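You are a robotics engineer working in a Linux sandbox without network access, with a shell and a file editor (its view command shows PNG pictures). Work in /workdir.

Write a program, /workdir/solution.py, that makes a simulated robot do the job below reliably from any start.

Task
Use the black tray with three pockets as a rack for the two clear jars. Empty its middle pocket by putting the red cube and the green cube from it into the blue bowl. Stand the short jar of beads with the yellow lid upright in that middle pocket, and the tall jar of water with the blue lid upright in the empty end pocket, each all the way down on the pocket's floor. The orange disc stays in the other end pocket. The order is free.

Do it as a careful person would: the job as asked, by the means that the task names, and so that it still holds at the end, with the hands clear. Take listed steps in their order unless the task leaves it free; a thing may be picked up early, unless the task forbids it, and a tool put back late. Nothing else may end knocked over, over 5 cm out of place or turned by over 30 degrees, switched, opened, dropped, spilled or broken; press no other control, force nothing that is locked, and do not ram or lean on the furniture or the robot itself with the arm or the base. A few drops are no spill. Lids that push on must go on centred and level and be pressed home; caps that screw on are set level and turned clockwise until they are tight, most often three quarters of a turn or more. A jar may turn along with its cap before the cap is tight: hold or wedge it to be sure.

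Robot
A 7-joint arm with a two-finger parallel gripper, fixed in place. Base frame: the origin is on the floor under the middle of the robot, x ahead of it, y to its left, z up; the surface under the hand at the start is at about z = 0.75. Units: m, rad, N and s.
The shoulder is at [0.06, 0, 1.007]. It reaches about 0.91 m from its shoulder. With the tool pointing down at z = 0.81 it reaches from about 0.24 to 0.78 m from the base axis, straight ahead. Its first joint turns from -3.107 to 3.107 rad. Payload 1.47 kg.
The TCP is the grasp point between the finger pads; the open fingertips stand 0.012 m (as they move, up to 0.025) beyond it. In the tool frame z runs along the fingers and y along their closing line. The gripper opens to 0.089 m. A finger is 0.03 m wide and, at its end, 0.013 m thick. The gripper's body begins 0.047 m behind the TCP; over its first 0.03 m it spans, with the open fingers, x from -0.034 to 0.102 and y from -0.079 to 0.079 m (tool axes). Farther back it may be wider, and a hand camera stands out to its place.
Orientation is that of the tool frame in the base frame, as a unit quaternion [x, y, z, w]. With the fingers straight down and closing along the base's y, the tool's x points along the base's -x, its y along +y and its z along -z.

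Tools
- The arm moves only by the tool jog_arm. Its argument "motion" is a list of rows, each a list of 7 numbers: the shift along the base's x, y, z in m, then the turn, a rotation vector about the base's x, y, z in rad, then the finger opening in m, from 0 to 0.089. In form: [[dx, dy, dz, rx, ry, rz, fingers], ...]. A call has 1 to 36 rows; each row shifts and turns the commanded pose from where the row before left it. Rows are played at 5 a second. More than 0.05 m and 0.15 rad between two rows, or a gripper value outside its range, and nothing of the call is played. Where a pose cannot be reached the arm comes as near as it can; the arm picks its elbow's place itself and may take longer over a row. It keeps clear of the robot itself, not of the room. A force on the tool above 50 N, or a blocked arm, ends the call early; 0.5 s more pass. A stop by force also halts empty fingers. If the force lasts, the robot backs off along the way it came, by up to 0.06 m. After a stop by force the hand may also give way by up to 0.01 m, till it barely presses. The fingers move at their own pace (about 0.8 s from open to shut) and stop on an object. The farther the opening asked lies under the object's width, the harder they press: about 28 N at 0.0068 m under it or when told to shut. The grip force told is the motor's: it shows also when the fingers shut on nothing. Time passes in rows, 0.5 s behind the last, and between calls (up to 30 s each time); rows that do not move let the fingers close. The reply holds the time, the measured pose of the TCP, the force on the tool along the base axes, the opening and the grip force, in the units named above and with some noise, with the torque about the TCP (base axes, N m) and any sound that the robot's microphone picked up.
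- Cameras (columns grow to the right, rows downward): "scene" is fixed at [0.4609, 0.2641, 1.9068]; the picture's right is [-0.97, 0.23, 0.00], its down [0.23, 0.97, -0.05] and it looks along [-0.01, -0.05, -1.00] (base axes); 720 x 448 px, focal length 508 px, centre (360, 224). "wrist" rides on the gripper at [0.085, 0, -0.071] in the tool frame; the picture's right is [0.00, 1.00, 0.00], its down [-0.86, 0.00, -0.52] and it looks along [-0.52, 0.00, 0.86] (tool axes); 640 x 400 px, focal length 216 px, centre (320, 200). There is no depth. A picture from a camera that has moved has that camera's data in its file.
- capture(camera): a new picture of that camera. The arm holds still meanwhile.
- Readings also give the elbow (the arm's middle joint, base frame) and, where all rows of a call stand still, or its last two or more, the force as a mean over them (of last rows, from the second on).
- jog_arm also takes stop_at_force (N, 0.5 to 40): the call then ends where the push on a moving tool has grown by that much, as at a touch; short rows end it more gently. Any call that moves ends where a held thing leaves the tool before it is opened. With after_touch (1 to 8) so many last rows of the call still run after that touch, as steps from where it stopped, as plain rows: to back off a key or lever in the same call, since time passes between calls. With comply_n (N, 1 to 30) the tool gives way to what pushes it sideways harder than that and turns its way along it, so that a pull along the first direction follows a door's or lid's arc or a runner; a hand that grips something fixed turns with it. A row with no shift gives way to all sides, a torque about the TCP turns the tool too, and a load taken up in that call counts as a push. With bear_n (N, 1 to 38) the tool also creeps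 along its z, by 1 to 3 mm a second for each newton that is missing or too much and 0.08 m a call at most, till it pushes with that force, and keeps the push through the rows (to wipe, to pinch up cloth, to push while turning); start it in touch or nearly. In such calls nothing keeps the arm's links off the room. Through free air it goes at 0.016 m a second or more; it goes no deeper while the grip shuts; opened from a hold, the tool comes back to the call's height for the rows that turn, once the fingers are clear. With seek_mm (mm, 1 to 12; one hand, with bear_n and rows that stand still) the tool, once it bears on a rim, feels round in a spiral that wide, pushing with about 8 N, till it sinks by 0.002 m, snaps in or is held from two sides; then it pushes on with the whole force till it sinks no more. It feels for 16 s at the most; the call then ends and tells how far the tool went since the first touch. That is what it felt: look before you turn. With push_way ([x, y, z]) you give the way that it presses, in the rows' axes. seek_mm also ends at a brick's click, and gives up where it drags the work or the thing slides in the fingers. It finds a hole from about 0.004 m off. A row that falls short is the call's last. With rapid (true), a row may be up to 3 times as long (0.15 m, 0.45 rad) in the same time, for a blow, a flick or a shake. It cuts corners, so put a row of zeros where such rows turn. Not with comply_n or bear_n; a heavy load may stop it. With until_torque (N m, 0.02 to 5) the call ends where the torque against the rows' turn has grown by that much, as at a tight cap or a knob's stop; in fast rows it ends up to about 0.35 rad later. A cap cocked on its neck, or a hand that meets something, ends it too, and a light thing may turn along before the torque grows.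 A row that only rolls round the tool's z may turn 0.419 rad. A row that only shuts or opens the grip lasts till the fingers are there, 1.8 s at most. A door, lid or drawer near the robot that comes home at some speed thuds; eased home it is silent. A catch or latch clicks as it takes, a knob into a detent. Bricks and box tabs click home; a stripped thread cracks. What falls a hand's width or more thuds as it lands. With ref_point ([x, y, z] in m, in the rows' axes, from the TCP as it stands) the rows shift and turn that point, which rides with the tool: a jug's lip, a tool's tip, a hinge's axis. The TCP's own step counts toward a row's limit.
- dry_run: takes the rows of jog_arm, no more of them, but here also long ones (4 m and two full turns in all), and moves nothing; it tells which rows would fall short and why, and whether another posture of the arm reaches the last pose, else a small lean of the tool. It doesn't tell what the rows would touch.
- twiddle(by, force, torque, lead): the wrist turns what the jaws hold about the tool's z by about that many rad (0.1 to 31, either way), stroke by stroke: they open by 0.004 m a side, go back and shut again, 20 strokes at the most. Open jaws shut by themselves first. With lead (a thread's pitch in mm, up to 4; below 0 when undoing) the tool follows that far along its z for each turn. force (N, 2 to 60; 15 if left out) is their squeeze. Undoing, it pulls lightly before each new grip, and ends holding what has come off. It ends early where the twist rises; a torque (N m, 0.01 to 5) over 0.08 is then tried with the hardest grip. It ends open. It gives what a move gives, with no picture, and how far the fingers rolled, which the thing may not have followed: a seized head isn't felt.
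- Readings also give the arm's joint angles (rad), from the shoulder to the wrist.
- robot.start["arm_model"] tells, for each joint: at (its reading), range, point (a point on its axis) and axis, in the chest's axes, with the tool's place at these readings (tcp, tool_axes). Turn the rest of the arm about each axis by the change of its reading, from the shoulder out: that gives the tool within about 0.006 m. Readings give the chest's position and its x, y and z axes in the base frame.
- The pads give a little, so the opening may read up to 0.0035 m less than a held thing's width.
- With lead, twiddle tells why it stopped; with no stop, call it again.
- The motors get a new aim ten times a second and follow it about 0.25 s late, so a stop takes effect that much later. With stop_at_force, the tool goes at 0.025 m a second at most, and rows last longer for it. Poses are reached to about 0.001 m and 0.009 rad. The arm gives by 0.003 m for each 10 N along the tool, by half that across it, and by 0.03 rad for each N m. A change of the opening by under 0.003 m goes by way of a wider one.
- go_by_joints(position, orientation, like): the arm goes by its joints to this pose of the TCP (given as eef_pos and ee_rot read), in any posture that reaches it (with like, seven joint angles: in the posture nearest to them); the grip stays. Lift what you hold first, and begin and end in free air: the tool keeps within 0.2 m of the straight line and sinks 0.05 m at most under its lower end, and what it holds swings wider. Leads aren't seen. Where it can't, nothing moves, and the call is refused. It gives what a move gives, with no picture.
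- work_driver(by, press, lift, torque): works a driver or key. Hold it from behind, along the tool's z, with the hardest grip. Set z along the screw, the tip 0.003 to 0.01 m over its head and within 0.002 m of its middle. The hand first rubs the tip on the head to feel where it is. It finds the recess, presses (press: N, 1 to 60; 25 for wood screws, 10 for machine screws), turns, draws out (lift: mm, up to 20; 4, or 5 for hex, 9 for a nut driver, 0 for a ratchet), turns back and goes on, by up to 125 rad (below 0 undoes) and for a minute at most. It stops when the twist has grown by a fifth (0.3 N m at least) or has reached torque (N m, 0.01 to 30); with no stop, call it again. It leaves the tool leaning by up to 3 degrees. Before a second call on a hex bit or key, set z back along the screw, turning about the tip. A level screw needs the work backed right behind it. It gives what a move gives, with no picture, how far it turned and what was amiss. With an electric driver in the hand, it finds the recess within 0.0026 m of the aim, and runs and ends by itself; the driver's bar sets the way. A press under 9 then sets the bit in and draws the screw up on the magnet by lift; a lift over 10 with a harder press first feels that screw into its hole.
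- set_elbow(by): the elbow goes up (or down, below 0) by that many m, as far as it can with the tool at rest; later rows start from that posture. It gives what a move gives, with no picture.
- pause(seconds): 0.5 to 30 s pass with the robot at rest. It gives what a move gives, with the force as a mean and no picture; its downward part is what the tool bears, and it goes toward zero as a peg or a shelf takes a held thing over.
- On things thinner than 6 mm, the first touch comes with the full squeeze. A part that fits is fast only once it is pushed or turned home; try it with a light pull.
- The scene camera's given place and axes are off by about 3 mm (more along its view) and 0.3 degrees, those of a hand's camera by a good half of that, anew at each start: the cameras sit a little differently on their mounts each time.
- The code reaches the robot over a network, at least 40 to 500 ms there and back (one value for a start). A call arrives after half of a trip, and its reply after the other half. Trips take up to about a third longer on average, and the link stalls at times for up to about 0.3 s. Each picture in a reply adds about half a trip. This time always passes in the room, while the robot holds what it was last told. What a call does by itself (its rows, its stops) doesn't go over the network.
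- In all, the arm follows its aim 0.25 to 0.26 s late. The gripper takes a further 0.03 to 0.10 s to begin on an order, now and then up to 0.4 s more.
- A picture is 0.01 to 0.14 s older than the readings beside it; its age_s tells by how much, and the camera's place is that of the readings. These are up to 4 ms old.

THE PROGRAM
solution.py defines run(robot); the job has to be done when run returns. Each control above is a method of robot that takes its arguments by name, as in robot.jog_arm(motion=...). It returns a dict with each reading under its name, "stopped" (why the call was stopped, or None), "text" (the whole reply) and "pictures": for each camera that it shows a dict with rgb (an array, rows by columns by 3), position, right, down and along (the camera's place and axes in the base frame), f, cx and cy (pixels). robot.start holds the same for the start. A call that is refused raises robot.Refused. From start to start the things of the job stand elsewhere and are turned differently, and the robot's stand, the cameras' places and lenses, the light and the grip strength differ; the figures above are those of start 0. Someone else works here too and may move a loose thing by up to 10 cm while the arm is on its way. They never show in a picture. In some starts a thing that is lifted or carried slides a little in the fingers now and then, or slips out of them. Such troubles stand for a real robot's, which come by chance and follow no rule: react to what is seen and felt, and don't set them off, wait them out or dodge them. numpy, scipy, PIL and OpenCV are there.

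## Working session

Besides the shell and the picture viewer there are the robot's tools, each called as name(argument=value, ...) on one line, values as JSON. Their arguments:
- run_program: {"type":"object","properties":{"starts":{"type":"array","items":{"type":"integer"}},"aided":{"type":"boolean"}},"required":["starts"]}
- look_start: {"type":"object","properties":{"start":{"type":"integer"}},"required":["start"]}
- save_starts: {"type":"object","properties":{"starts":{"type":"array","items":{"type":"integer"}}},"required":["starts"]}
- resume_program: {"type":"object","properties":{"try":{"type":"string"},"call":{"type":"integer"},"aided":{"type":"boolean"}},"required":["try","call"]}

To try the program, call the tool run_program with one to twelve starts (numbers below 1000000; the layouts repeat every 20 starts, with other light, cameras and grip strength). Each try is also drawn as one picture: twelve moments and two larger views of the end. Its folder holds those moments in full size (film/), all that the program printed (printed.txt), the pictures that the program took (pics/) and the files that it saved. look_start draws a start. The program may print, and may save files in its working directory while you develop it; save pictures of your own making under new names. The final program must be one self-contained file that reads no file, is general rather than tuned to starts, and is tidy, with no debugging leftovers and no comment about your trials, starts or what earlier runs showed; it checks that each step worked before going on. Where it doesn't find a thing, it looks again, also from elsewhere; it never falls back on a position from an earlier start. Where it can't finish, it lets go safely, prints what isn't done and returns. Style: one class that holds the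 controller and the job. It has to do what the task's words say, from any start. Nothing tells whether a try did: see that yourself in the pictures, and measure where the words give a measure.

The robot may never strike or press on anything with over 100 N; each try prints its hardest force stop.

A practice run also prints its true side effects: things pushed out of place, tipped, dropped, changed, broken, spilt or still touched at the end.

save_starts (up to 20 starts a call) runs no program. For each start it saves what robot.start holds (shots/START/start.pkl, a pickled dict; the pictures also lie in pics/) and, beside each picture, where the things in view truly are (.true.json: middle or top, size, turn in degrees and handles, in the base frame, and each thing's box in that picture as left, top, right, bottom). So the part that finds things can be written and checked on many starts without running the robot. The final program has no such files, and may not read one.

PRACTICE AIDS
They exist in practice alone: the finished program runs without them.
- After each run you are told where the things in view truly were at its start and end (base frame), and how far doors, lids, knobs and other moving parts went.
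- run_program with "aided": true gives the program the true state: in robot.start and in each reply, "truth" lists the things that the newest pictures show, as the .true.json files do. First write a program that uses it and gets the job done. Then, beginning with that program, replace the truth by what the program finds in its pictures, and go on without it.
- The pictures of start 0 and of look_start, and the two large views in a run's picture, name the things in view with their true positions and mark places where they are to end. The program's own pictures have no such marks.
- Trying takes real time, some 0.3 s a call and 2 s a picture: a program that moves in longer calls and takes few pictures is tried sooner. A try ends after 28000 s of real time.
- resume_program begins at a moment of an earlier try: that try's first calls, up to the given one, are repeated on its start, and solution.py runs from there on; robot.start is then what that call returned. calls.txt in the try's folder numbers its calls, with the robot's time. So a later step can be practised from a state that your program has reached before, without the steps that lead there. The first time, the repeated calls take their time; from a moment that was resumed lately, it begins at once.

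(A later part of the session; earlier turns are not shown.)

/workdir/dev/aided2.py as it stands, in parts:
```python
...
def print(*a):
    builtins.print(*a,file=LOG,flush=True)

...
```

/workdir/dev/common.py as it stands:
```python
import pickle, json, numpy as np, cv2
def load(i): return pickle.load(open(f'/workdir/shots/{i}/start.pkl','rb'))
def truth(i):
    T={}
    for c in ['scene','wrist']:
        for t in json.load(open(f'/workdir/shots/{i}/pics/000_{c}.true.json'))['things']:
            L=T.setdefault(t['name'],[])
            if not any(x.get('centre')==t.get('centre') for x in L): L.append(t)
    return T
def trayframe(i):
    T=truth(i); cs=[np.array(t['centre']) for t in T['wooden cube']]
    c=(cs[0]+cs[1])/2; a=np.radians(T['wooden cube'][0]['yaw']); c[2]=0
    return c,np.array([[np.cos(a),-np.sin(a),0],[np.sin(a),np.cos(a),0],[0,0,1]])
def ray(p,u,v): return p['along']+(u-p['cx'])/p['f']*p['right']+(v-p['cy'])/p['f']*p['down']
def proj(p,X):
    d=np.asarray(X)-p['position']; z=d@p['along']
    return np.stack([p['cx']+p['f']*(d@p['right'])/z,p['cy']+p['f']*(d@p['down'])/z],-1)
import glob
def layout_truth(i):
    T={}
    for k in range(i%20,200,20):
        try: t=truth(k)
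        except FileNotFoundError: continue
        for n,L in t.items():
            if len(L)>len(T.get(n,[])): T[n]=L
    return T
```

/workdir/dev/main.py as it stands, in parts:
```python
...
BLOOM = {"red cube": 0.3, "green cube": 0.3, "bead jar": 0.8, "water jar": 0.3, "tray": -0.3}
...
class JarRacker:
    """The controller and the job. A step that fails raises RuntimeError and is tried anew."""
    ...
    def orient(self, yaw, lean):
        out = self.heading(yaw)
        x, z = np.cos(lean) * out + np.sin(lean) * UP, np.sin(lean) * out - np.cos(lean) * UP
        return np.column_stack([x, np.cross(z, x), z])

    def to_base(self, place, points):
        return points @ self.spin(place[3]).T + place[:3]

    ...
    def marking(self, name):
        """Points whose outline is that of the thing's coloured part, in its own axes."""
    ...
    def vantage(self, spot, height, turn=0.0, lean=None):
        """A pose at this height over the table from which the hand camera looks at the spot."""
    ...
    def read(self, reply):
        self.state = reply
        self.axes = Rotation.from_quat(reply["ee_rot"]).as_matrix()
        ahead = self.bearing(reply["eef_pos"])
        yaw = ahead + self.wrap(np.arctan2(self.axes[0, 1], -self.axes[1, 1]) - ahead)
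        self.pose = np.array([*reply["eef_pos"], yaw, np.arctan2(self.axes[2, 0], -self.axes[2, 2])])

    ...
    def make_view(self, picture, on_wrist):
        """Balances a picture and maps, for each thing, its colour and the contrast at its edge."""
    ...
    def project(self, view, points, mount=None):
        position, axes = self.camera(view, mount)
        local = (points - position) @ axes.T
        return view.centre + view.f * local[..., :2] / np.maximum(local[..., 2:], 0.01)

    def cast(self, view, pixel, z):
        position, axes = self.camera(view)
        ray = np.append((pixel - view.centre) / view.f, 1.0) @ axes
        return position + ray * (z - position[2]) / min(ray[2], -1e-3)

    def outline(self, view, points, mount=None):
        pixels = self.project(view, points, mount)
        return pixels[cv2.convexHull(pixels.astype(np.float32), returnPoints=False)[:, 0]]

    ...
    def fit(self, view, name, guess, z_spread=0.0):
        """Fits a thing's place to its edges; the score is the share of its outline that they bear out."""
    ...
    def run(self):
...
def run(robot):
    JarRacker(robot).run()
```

```bash
cd /workdir && cp dev/main.py dev/main_v1.py
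python3 dev/sum.py 009 | cut -c1-170 | head -70; grep -B22 -A14 "TROUBLE" runs/009_start15/log.txt | cut -c1-170
```

```text
== 009_start12 ['calib True [-0.6  0.2  0.1  0.9  1.  -0.2] 0.7514'] 673864
== 009_start15 ['calib True [ 0.4  1.8 -0.   0.2 -1.2  0.1] 0.7522'] 875093
   87 TROUBLE the fingers did not shut on the green cube
   91   MOVED wooden cube [0.034 0.034 0.   ] to [0.527, 0.174, 0.766] tilt 0 tcp [0.459 0.132 0.952] held None
== 009_start17 ['calib True [ 2.7  2.2 -0.1 -0.3 -0.6 -0.3] 0.751'] 513055
   51    see! bowl [0.4029 0.5851 0.751  0.    ] 0.86 err [-6.1 -0.9]
   60   MOVED sample bowl [-0.007  0.004  0.001] to [0.402, 0.59, 0.777] tilt 3 tcp [0.391 0.567 0.951] held None
   95   MOVED sample bowl [-0.001 -0.006 -0.001] to [0.401, 0.584, 0.776] tilt 5 tcp [0.377 0.571 0.952] held None
   125    miss! tray
   126 TROUBLE the tray is not where it was seen
   160    miss! tray
   161 TROUBLE the tray is not where it was seen
   195    miss! tray
   196 TROUBLE the tray is not where it was seen
   230    miss! tray
   231 TROUBLE the tray is not where it was seen
   265    miss! tray
   266 TROUBLE the tray is not where it was seen
   299    miss! tray
   300 TROUBLE the tray is not where it was seen
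== 009_start2 ['calib True [-0.  -0.6 -0.1 -0.4  0.5  0. ] 0.7512'] 877579
== 009_start8 ['calib True [-1.2 -0.7 -0.4 -1.3  0.4  0. ] 0.751'] 830288
   100   MOVED sample bowl [-0.007  0.001  0.   ] to [0.536, 0.545, 0.775] tilt 4 tcp [0.509 0.51  0.951] held None
== 009_start9 ['calib True [ 0.  -2.4 -0.2 -1.3 -0.5  0. ] 0.7504'] 609474
40 move<travel<locate 3 t 71.9 [0.644, 0.4686, 0.9519] j [0.5, 0.7, 0.3, 1.4, -0.3, 0.6, 0.1] F [-0.4, 0.2, 0.3] g 0.0889  
  MOVED wooden cube [ 0.031  0.021 -0.066] to [0.675, 0.487, 0.769] tilt 0 tcp [0.644 0.469 0.952] held None
41 PIC 12 wrist observe<locate<attempt
   see! red cube [0.6741 0.487  0.7522 0.8606] 0.97 err [-0.9 -0. ]
   see bowl [0.6642 0.482  0.7522 0.    ] 0.94 err [-0.8  0. ]
ATTEMPT green cube
42 move<travel<locate 13 t 75.5 [0.4601, 0.1285, 0.9518] j [0.3, -0.4, 0.1, 2.8, 0.1, 0.3, -0.1] F [-0.2, -0.4, 0.4] g 0.0889  
43 PIC 13 wrist observe<locate<attempt
   see! green cube [0.4922 0.1404 0.7557 0.7908] 0.89 err [-0.8  0.4]
   see tray [ 0.5073  0.1566  0.7522 -0.7851] 1.0 err [-1.7  0.6]
   plan {'score': 0.0026, 'room': 0.0031, 'pose': [0.4922, 0.1404, 0.7866, 0.7908, 0.0], 'gap': 0.034}
   plan {'score': 0.0026, 'room': 0.0031, 'pose': [0.4922, 0.1404, 0.7866, 0.7908, 0.0], 'gap': 0.034}
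44 move<travel<approach 9 t 78.7 [0.4911, 0.1414, 0.9524] j [0.4, -0.0, -0.0, 2.1, -0.0, 1.1, -0.5] F [0.2, -0.5, -0.6] g 0.0336  
45 move<travel<approach 4 t 80.1 [0.4936, 0.1432, 0.8447] j [0.3, 0.1, -0.0, 2.3, 0.0, 0.7, -0.5] F [-0.2, 0.8, -0.6] g 0.0336  
46 PIC 14 wrist observe<approach<pick
   see! green cube [0.4929 0.1407 0.7557 0.7903] 0.94 err [-0.1  0.7]
   see tray [ 0.5086  0.1579  0.7522 -0.7843] 0.96 err [-0.4  1.9]
   plan {'score': 0.0025, 'room': 0.003, 'pose': [0.4919, 0.1417, 0.7866, 0.7903, 0.0], 'gap': 0.034}
47 move<travel<approach 1 t 81.5 [0.4912, 0.1417, 0.8416] j [0.3, 0.1, -0.0, 2.3, 0.0, 0.7, -0.5] F [0.1, -1.0, -0.5] g 0.0336  
48 shift<lower<pick 2 t 84.3 [0.4899, 0.1412, 0.7874] j [0.3, 0.3, -0.0, 2.3, 0.0, 0.6, -0.5] F [0.1, 0.3, -0.2] g 0.0336  
49 set_fingers<grasp<pick 1 t 85.6 [0.4898, 0.1411, 0.7874] j [0.3, 0.3, -0.0, 2.3, 0.0, 0.6, -0.5] F [0.2, 0.1, 0.3] g 0.0001  
50 set_fingers<grasp<pick 1 t 86.8 [0.4898, 0.1411, 0.7874] j [0.3, 0.3, -0.0, 2.3, 0.0, 0.6, -0.5] F [1.0, -1.2, -0.6] g 0.034  
TROUBLE the fingers did not shut on the green cube
ATTEMPT green cube
51 shift<rise<travel 6 t 88.7 [0.4899, 0.1379, 0.9547] j [0.3, -0.0, -0.0, 2.1, 0.0, 1.1, -0.5] F [0.1, 0.7, -1.3] g 0.034  
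52 move<travel<locate 9 t 91.1 [0.4587, 0.1317, 0.9518] j [0.2, -0.4, 0.1, 2.7, 0.1, 0.3, -0.0] F [-0.6, 0.6, -0.2] g 0.0885  
  MOVED wooden cube [0.034 0.034 0.   ] to [0.527, 0.174, 0.766] tilt 0 tcp [0.459 0.132 0.952] held None
53 PIC 15 wrist observe<locate<attempt
   see! green cube [0.5266 0.1739 0.7557 0.7901] 0.91 err [-0.4 -0.1]
   see tray [ 0.5075  0.1566  0.7522 -0.7853] 1.0 err [-1.5  0.6]
54 move<travel<locate 2 t 92.6 [0.4928, 0.162, 0.9527] j [0.3, -0.3, 0.1, 2.6, 0.1, 0.3, -0.1] F [0.9, 0.3, -0.6] g 0.0885  
55 PIC 16 wrist observe<locate<attempt
   see! green cube [0.5262 0.1737 0.7557 0.7945] 0.9 err [-0.8 -0.3]
   see tray [ 0.5074  0.1568  0.7522 -0.7834] 0.96 err [-1.6  0.8]
   plan {'score': 0.0025, 'room': 0.003, 'pose': [0.5252, 0.1747, 0.7866, 0.7945, 0.0], 'gap': 0.034}
   plan {'score': 0.0025, 'room': 0.003, 'pose': [0.5252, 0.1747, 0.7866, 0.7945, 0.0], 'gap': 0.034}
56 move<travel<approach 9 t 95.7 [0.526, 0.174, 0.9502] j [0.3, 0.1, 0.0, 2.0, -0.0, 1.1, -0.4] F [0.4, -0.1, -0.5] g 0.0337  
```

```bash
cd /workdir && sed -n 118,128p runs/009_start17/log.txt | cut -c1-170; tail -62 runs/009_start17/log.txt | grep -v "travel<locate" | head -48 | cut -c1-170; cat > dev/re.py <<'EOF'
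from common import *
import main
from types import SimpleNamespace as NS
def restore(run,k):
    L=pickle.load(open(f'/workdir/runs/{run}/log.pkl','rb')); l=L[k]; i=int(run.split('start')[1])
    j=main.JarRacker(NS(start=load(i%20))); j.read(l['read']); j.places=dict(l['places']); j.held=l['held']; j.mount=l['mount']; j.table=l['table']
    return j,j.make_view(l['pic'],l['cam']=='wrist'),l
def draw(j,v,l,name,fit):
    im=l['pic']['rgb'][...,::-1].copy(); im[v.free==0,1]=np.minimum(im[v.free==0,1].astype(int)+40,255)
    im=cv2.resize(im,None,fx=2,fy=2,interpolation=cv2.INTER_CUBIC)
    cv2.polylines(im,[(j.outline(v,j.to_base(fit.place,j.marking(name)))*2+.5).astype(np.int32)],True,(255,0,255),1)
    for p in getattr(fit,'pixels',[]): cv2.circle(im,tuple((p*2+.5).astype(int)),2,(0,255,255),-1)
    return im
EOF
mv dev/re.py dev/replay.py; cd dev; python3 - <<'EOF'
from replay import *
j,v,l=restore('009_start17',21); print(l['tag'])
f=j.fit(v,'tray',j.places['tray']); print(f.place,f.score,j.places['tray'])
cv2.imwrite('s.png',draw(j,v,l,'tray',f))
EOF
```

```text
70 PIC 20 wrist straddles<pick<rack_jar
71 set_fingers<grasp<pick 1 t 140.0 [0.1504, 0.4388, 0.8136] j [0.9, 0.2, 0.4, 2.3, -0.1, 0.6, 0.1] F [0.4, 0.0, 0.0] g 0.0596  
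72 shift<rise<rack_jar 4 t 141.6 [0.1509, 0.4397, 0.8751] j [0.9, 0.1, 0.5, 2.3, -0.0, 0.8, 0.0] F [-0.8, 0.2, -1.6] g 0.0596  
   plan {'score': 0.0029, 'room': 0.0153, 'pose': [0.5084, 0.2285, 0.8175, 0.7867, 0.0075], 'gap': 0.0676}
73 move<travel<rack_jar 22 t 146.9 [0.5077, 0.2278, 0.8779] j [0.4, 0.2, 0.1, 2.1, -0.0, 0.9, -0.3] F [0.2, 0.2, -1.3] g 0.0596  
  MOVED bead jar [ 0.359 -0.211  0.065] to [0.507, 0.227, 0.861] tilt 0 tcp [0.508 0.228 0.878] held bead jar
74 PIC 21 wrist observe<rack_jar<attempt
  held [ -0.7  -0.8 -16.9] tilt 0
   miss! tray
TROUBLE the tray is not where it was seen
75 shift<rise<put_back 2 t 148.8 [0.507, 0.2281, 0.9024] j [0.4, 0.2, 0.1, 2.0, -0.0, 0.9, -0.3] F [0.6, 0.7, -2.5] g 0.0596  
231 PIC 54 wrist observe<locate<inspect
   see! bowl [0.4009 0.5851 0.751  0.    ] 0.85 err [-0.1  1.1]
   see red cube [0.4066 0.5758 0.751  0.7654] 0.92 err [-3.4 -2.2]
   see green cube [0.3688 0.6052 0.751  1.0303] 0.87 err [-4.2  2.2]
233 PIC 55 wrist observe<locate<inspect
   see! bead jar [0.1577 0.4434 0.751  0.    ] 0.95 err [1.7 0.4]
   see red cube [0.4188 0.5835 0.751  0.7491] 0.84 err [8.8 5.5]
   see green cube [0.3852 0.6135 0.751  1.5403] 0.9 err [12.2 10.5]
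ATTEMPT bead jar
235 PIC 56 wrist observe<locate<attempt
   see! tray [ 0.5119  0.2255  0.751  -0.7793] 0.99 err [ 1.9 -0.5]
   see disc [0.4589 0.2785 0.7545 0.    ] 0.94 err [ 0.9 -0.5]
   see water jar [0.5639 0.1744 0.7545 0.    ] 0.91 err [-0.1  2.4]
237 PIC 57 wrist observe<locate<attempt
   see! bead jar [0.1571 0.4435 0.751  0.    ] 0.98 err [1.1 0.5]
   plan {'score': 0.003, 'room': 0.1377, 'pose': [0.1571, 0.4435, 0.814, 1.3549, 0.0], 'gap': 0.089}
238 move<travel<approach 7 t 453.1 [0.1586, 0.4427, 0.951] j [0.9, -0.0, 0.5, 2.1, 0.0, 1.0, -0.0] F [-0.6, -0.1, -1.0] g 0.0884  
239 move<travel<approach 3 t 454.5 [0.1578, 0.4437, 0.8745] j [0.9, 0.1, 0.5, 2.2, -0.1, 0.8, 0.0] F [-1.0, 0.8, -0.1] g 0.0884  
240 PIC 58 wrist observe<approach<pick
   see! bead jar [0.1578 0.4444 0.751  0.    ] 0.87 err [1.8 1.4]
   plan {'score': 0.003, 'room': 0.1366, 'pose': [0.1578, 0.4444, 0.814, 1.3538, 0.0], 'gap': 0.089}
241 move<travel<approach 1 t 456.3 [0.1571, 0.4452, 0.8688] j [0.9, 0.1, 0.5, 2.2, -0.1, 0.8, 0.0] F [0.2, -0.1, 0.6] g 0.0884  
242 shift<lower<pick 2 t 459.4 [0.1584, 0.4463, 0.8143] j [0.9, 0.2, 0.4, 2.3, -0.2, 0.7, 0.1] F [0.5, 0.5, 0.1] g 0.0884  
243 PIC 59 wrist straddles<pick<rack_jar
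244 set_fingers<grasp<pick 1 t 461.9 [0.1589, 0.4464, 0.8147] j [0.9, 0.2, 0.4, 2.3, -0.1, 0.7, 0.1] F [0.0, 0.9, 0.3] g 0.0596  
245 shift<rise<rack_jar 4 t 463.5 [0.1562, 0.447, 0.8741] j [0.9, 0.1, 0.5, 2.2, -0.0, 0.8, 0.0] F [0.4, -0.4, -1.4] g 0.0596  
   plan {'score': -0.0087, 'room': 0.0018, 'pose': [0.5119, 0.2255, 0.8175, 2.3623, 0.0022], 'gap': 0.0676}
246 shift<rise<travel 1 t 464.6 [0.1569, 0.4469, 0.8784] j [0.9, 0.1, 0.5, 2.2, -0.0, 0.8, 0.0] F [0.4, -0.6, -0.7] g 0.0596  
247 move<travel<rack_jar 22 t 469.8 [0.5106, 0.2246, 0.876] j [0.4, 0.2, 0.1, 2.0, -0.0, 0.9, -1.9] F [0.5, -0.6, -1.5] g 0.0596  
  MOVED bead jar [ 0.357 -0.221  0.062] to [0.513, 0.222, 0.858] tilt 1 tcp [0.511 0.225 0.876] held bead jar
248 PIC 60 wrist observe<rack_jar<attempt
  held [  2.4  -2.6 -18. ] tilt 1
   see! tray [ 0.5128  0.2261  0.751  -0.7844] 0.86 err [2.8 0.1]
   see disc [0.4596 0.2785 0.7545 0.    ] 0.98 err [ 1.6 -0.5]
   plan {'score': -0.009, 'room': 0.0016, 'pose': [0.5128, 0.2261, 0.8175, 2.3572, 0.0022], 'gap': 0.0676}
249 move<rack_jar<attempt 1 t 471.8 [0.5121, 0.2272, 0.8747] j [0.4, 0.2, 0.1, 2.0, -0.0, 0.9, -1.9] F [-0.2, 0.4, -1.8] g 0.0596  
250 shift<lower<rack_jar 2 t 473.5 [0.5121, 0.2261, 0.8534] j [0.4, 0.3, 0.1, 2.1, -0.0, 0.8, -1.9] F [-0.2, 0.6, -1.4] g 0.0596  
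251 move<rack_jar<attempt 1 t 474.5 [0.5127, 0.2264, 0.8498] j [0.4, 0.3, 0.1, 2.1, -0.0, 0.8, -1.9] F [0.1, 0.4, -1.5] g 0.0596  
252 shift<lower<rack_jar 3 t 476.9 [0.5145, 0.2272, 0.8237] j [0.4, 0.3, 0.1, 2.1, -0.0, 0.8, -1.9] F [0.4, -0.1, 0.5] g 0.0596 stopped in row 3: the force on the tool ch
253 set_fingers<release<rack_jar 1 t 478.1 [0.5146, 0.2273, 0.8238] j [0.4, 0.3, 0.1, 2.1, -0.0, 0.8, -1.9] F [1.1, -0.3, 0.1] g 0.0701  
254 shift<rise<release 3 t 479.6 [0.5145, 0.2263, 0.8922] j [0.4, 0.2, 0.1, 2.0, -0.0, 0.9, -1.9] F [0.3, 0.4, 0.5] g 0.0698  
255 shift<rise<travel 2 t 481.0 [0.5138, 0.2265, 0.9506] j [0.4, 0.1, 0.1, 1.9, -0.0, 1.1, -1.9] F [-0.8, 0.5, 0.0] g 0.0698  
  MOVED bead jar [ 0.004  0.003 -0.058] to [0.517, 0.225, 0.8] tilt 0 tcp [0.483 0.21  0.953] held None
257 PIC 61 wrist observe<locate<attempt
   see! bead jar [0.5181 0.2246 0.7545 0.    ] 0.98 err [ 1.1 -0.4]
   see tray [ 0.5125  0.2251  0.751  -0.7804] 1.0 err [ 2.5 -0.9]
259 PIC 62 wrist observe<locate<inspect
   see! bowl [0.4019 0.5861 0.751  0.    ] 0.85 err [0.9 2.1]
74 observe<rack_jar<attempt
[ 0.5127639   0.2264368   0.75101181 -0.78360419] 0.5714285714285714 [ 0.50836838  0.22847655  0.75101181 -0.7840512 ]
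```

View /workdir/dev/s.png

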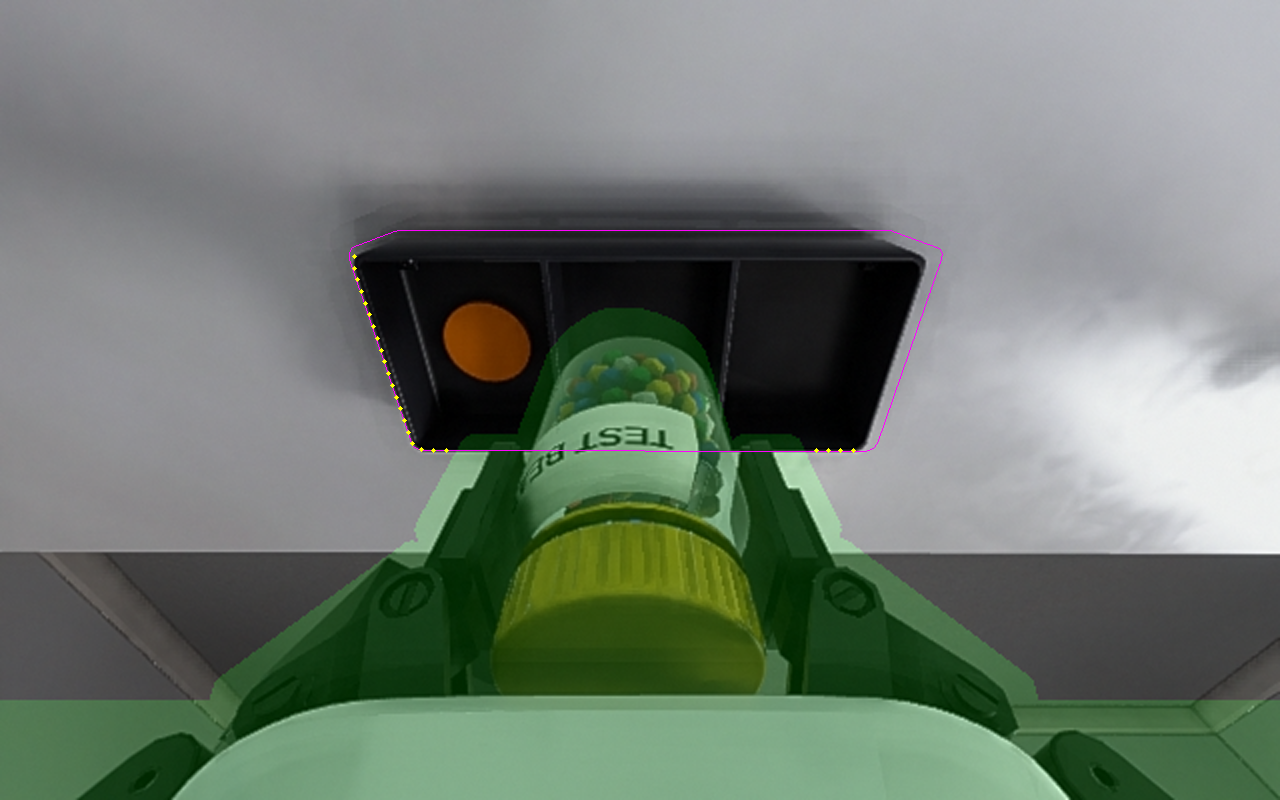

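```bash
cd /workdir/dev && python3 - <<'EOF'
from common import *
import main, itertools
from types import SimpleNamespace as NS
from scipy.spatial.transform import Rotation
np.set_printoptions(precision=2,suppress=True,linewidth=170)
import collections
Z=collections.defaultdict(set)
for i in range(20):
    for n,L in layout_truth(i).items():
        if any(k in n for k in('tray','cube','disc','jar','bowl')): Z[n].add(str(L[0].get('size')))
for n in Z: print(n,list(Z[n])[:4],len(Z[n]))
print(sorted({round(load(i)['pictures']['wrist']['f']) for i in range(60)}))
j=main.JarRacker(NS(start=load(0)))
def view(p):
    A=j.orient(*p[3:]); al=A@j.gaze; r=A[:,1]
    return NS(on_wrist=True,position=p[:3]+A@j.eye,axes=np.array([r,np.cross(al,r),al]),f=216,centre=np.array([320,200.]))
disc=np.array([.56,0,.7585,0])
def test(vs):
    V=[view(j.vantage(disc+(*off,0,0),h,t,l)) for h,t,l,off in vs]
    f=lambda x:np.concatenate([j.project(v,disc[:3]+x[6:],x[:6]) for v in V])
    J=np.array([(f(e*1e-5)-f(e*0))/1e-5 for e in np.eye(9)]).T
    C=np.linalg.inv(J.T@J/0.25**2+np.diag(1/np.array([.0018,.0018,.0025,.003,.003,.003,.02,.02,.01])**2))
    out=[]
    for lean,z in((0,.875),(.6,.93)):
        v=view(np.array([.56,0,z,0,lean])); px=j.project(v,np.array([.56,0,.782]),np.zeros(6))
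        def g(x):
            j.mount=x[:6]; r=j.cast(v,px,.782+x[8])[:2]; j.mount=np.zeros(6); return r
        G=np.array([(g(e*1e-5)-g(e*0))/1e-5 for e in np.eye(9)]).T; out+=list(np.sqrt(np.diag(G@C@G.T))*1000)
    print('sd along %.2f table %.2f'%(np.sqrt(C[2,2])*1000,np.sqrt(C[8,8])*1000),'target(v,u)x2',np.array(out),'px',f(np.zeros(9)).round().astype(int).tolist())
o=(0,0)
test([(.2,1.3,.2,o),(.2,0,None,o),(.2,-1.3,.2,o),(.18,0,0,o)])
test([(.2,1.3,.2,o),(.2,0,None,(0,.12)),(.2,0,None,(0,-.12)),(.2,-1.3,.2,o),(.18,0,0,o)])
test([(.2,1.5,.1,o),(.2,0,None,(0,.12)),(.2,0,None,(0,-.12)),(.2,-1.5,.1,o),(.18,0,0,o)])
test([(.2,1.5,0,o),(.2,0,None,(0,.12)),(.2,0,None,(0,-.12)),(.2,-1.5,0,o),(.2,0,None,(-.1,0)),(.18,0,0,o)])
test([(.19,1.5,0,o),(.19,0,0,(0,.12)),(.19,0,0,(0,-.12)),(.19,-1.5,0,o),(.19,0,None,o)])
test([(.19,1.5,0,o),(.19,0,0,(0,.12)),(.19,0,0,(0,-.12)),(.19,-1.5,0,o),(.19,0,None,o),(.11,0,0,o)])
test([(.19,1.5,.3,o),(.19,0,.3,(0,.12)),(.19,0,.3,(0,-.12)),(.19,-1.5,.3,o),(.19,0,None,o),(.11,0,0,o)])
test([(.12,1.5,.3,o),(.19,0,.3,(0,.12)),(.19,0,.3,(0,-.12)),(.12,-1.5,.3,o),(.19,0,None,o),(.11,0,0,o)])
EOF
```

```text
wooden cube ['[0.025, 0.025, 0.025]'] 1
sample bowl ['[0.12, 0.117, 0.046]'] 1
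bead jar ['[0.06, 0.06, 0.093]'] 1
sorting tray middle compartment ['[0.068, 0.088]'] 1
water jar ['[0.062, 0.062, 0.148]'] 1
sorting tray right compartment ['[0.068, 0.088]'] 1
bead jar lid ['[0.051, 0.051, 0.015]'] 1
disc piece ['[0.041, 0.041, 0.005]'] 1
black sorting tray ['[0.224, 0.096, 0.032]'] 1
water jar lid ['[0.053, 0.052, 0.015]'] 1
[216]
sd along 2.50 table 0.90 target(v,u)x2 [0.46 0.36 0.52 0.28] px [320, 200, 320, 200, 320, 200, 320, 200]
sd along 0.84 table 0.74 target(v,u)x2 [0.44 0.36 0.33 0.25] px [320, 200, 405, 220, 235, 220, 320, 200, 320, 200]
sd along 0.80 table 0.71 target(v,u)x2 [0.42 0.36 0.34 0.24] px [320, 200, 405, 220, 235, 220, 320, 200, 320, 200]
sd along 0.77 table 0.59 target(v,u)x2 [0.41 0.36 0.34 0.25] px [320, 200, 405, 220, 235, 220, 320, 200, 320, 127, 320, 200]
sd along 0.88 table 0.74 target(v,u)x2 [0.41 0.35 0.39 0.24] px [320, 200, 401, 217, 239, 217, 320, 200, 320, 200]
sd along 0.86 table 0.69 target(v,u)x2 [0.3  0.27 0.39 0.21] px [320, 200, 401, 217, 239, 217, 320, 200, 320, 200, 320, 200]
sd along 0.98 table 0.82 target(v,u)x2 [0.3  0.25 0.33 0.19] px [320, 200, 407, 220, 233, 220, 320, 200, 320, 200, 320, 200]
sd along 0.96 table 0.77 target(v,u)x2 [0.26 0.17 0.27 0.16] px [320, 200, 407, 220, 233, 220, 320, 200, 320, 200, 320, 200]
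```

```bash
cd /workdir && grep -n "bowl_cube\|see! bowl\|MOVED wooden\|release" runs/009_start17/log.txt | head -24 | cut -c1-190; python3 - <<'EOF'
import pickle,cv2,numpy as np
ims=[]
for r,ks in (('009_start17',(6,12,16)),('009_start8',(7,12,16))):
    L=pickle.load(open(f'/workdir/runs/{r}/log.pkl','rb'))
    ks=[k for k,l in enumerate(L) if 'locate' in l['tag'] and 'bowl' in l['places'] and np.linalg.norm(l['pose'][:2]-l['places']['bowl'][:2])<.07][:3]
    ims.append(np.hstack([cv2.resize(L[k]['pic']['rgb'][120:280,240:400,::-1],None,fx=2.5,fy=2.5,interpolation=cv2.INTER_CUBIC) for k in ks]))
cv2.imwrite('/workdir/dev/s.png',np.vstack(ims))
EOF
```

```text
26:   see! bowl [0.4099 0.5881 0.751  0.    ] 0.84 err [0.9 2.1]
47:31 shift<rise<bowl_cube 4 t 67.7 [0.5214, 0.2453, 0.8524] j [-0.0, 0.4, 0.6, 2.0, -0.2, 0.9, -0.1] F [0.3, 0.6, 0.6] g 0.0252  
50:  MOVED wooden cube [-0.123  0.33   0.065] to [0.402, 0.572, 0.831] tilt 0 tcp [0.404 0.574 0.85 ] held red cube
51:33 PIC 11 wrist observe<face_bowl<bowl_cube
52:   see! bowl [0.4029 0.5851 0.751  0.    ] 0.86 err [-6.1 -0.9]
53:34 move<travel<bowl_cube 2 t 74.2 [0.4056, 0.6, 0.8482] j [0.8, 1.0, 0.5, 1.0, -0.5, 1.3, 0.2] F [-0.2, 0.7, -0.1] g 0.0252  
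54:35 shift<lower<bowl_cube 3 t 77.3 [0.4069, 0.601, 0.8007] j [0.8, 1.1, 0.5, 1.0, -0.5, 1.2, 0.2] F [0.1, 0.1, 0.9] g 0.0252 stopped in row 3: the force on the tool changed by as much a 
55:36 set_fingers<release<bowl_cube 1 t 78.6 [0.4068, 0.601, 0.8014] j [0.8, 1.1, 0.5, 1.0, -0.5, 1.2, 0.2] F [-0.1, -0.4, 0.1] g 0.0343  
56:37 shift<rise<release 3 t 80.2 [0.4059, 0.6019, 0.8729] j [0.8, 1.0, 0.5, 0.9, -0.4, 1.3, 0.2] F [0.2, 0.0, -0.6] g 0.0343  
60:  MOVED wooden cube [ 0.007  0.018 -0.052] to [0.409, 0.59, 0.779] tilt 24 tcp [0.391 0.567 0.951] held None
80:50 shift<rise<bowl_cube 4 t 102.0 [0.4955, 0.2112, 0.8501] j [0.1, 0.2, 0.3, 2.2, -0.1, 0.8, -0.3] F [-0.5, -0.6, -1.7] g 0.0246  
83:  MOVED wooden cube [-0.016 -0.011  0.056] to [0.393, 0.579, 0.835] tilt 0 tcp [0.393 0.579 0.852] held green cube
84:52 PIC 15 wrist observe<face_bowl<bowl_cube
85:   see! bowl [0.4009 0.5871 0.751  0.    ] 0.88 err [-1.1 -2.9]
87:53 move<travel<bowl_cube 1 t 108.7 [0.3925, 0.5986, 0.8488] j [0.9, 0.9, 0.4, 1.0, -0.3, 1.2, 0.2] F [0.5, -0.2, 0.2] g 0.0246  
88:54 shift<lower<bowl_cube 4 t 111.2 [0.3921, 0.5995, 0.8173] j [0.9, 1.0, 0.4, 1.1, -0.3, 1.2, 0.2] F [0.3, 0.9, 0.8] g 0.0246 stopped in row 3: the force on the tool changed by as much a 
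89:55 set_fingers<release<bowl_cube 1 t 112.5 [0.3918, 0.5986, 0.8173] j [0.9, 1.0, 0.4, 1.1, -0.3, 1.2, 0.2] F [-0.6, 0.0, 0.2] g 0.0336  
90:56 shift<rise<release 3 t 113.9 [0.3909, 0.5989, 0.8873] j [0.9, 0.9, 0.4, 1.0, -0.3, 1.3, 0.1] F [0.6, -0.3, -0.1] g 0.0336  
94:  MOVED wooden cube [ 0.001 -0.012 -0.002] to [0.41, 0.578, 0.777] tilt 24 tcp [0.377 0.571 0.952] held None
95:  MOVED wooden cube [-0.036  0.013  0.003] to [0.373, 0.603, 0.782] tilt 42 tcp [0.377 0.571 0.952] held None
133:80 set_fingers<release<set_down 1 t 160.5 [0.1495, 0.4378, 0.8135] j [0.9, 0.2, 0.5, 2.3, -0.2, 0.6, 0.1] F [-0.1, -1.1, 0.0] g 0.0672  
134:81 shift<rise<release 3 t 161.9 [0.1485, 0.4366, 0.8832] j [0.8, 0.0, 0.5, 2.3, -0.0, 0.8, 0.0] F [0.3, 0.0, 0.0] g 0.0672  
168:103 set_fingers<release<set_down 1 t 204.7 [0.1492, 0.44, 0.8155] j [1.0, 0.2, 0.4, 2.3, -0.1, 0.7, 0.1] F [-0.2, 0.2, 0.1] g 0.068  
169:104 shift<rise<release 3 t 206.1 [0.1521, 0.4384, 0.885] j [0.9, 0.0, 0.4, 2.2, -0.0, 0.9, 0.0] F [-0.8, -0.3, -0.3] g 0.068  
```

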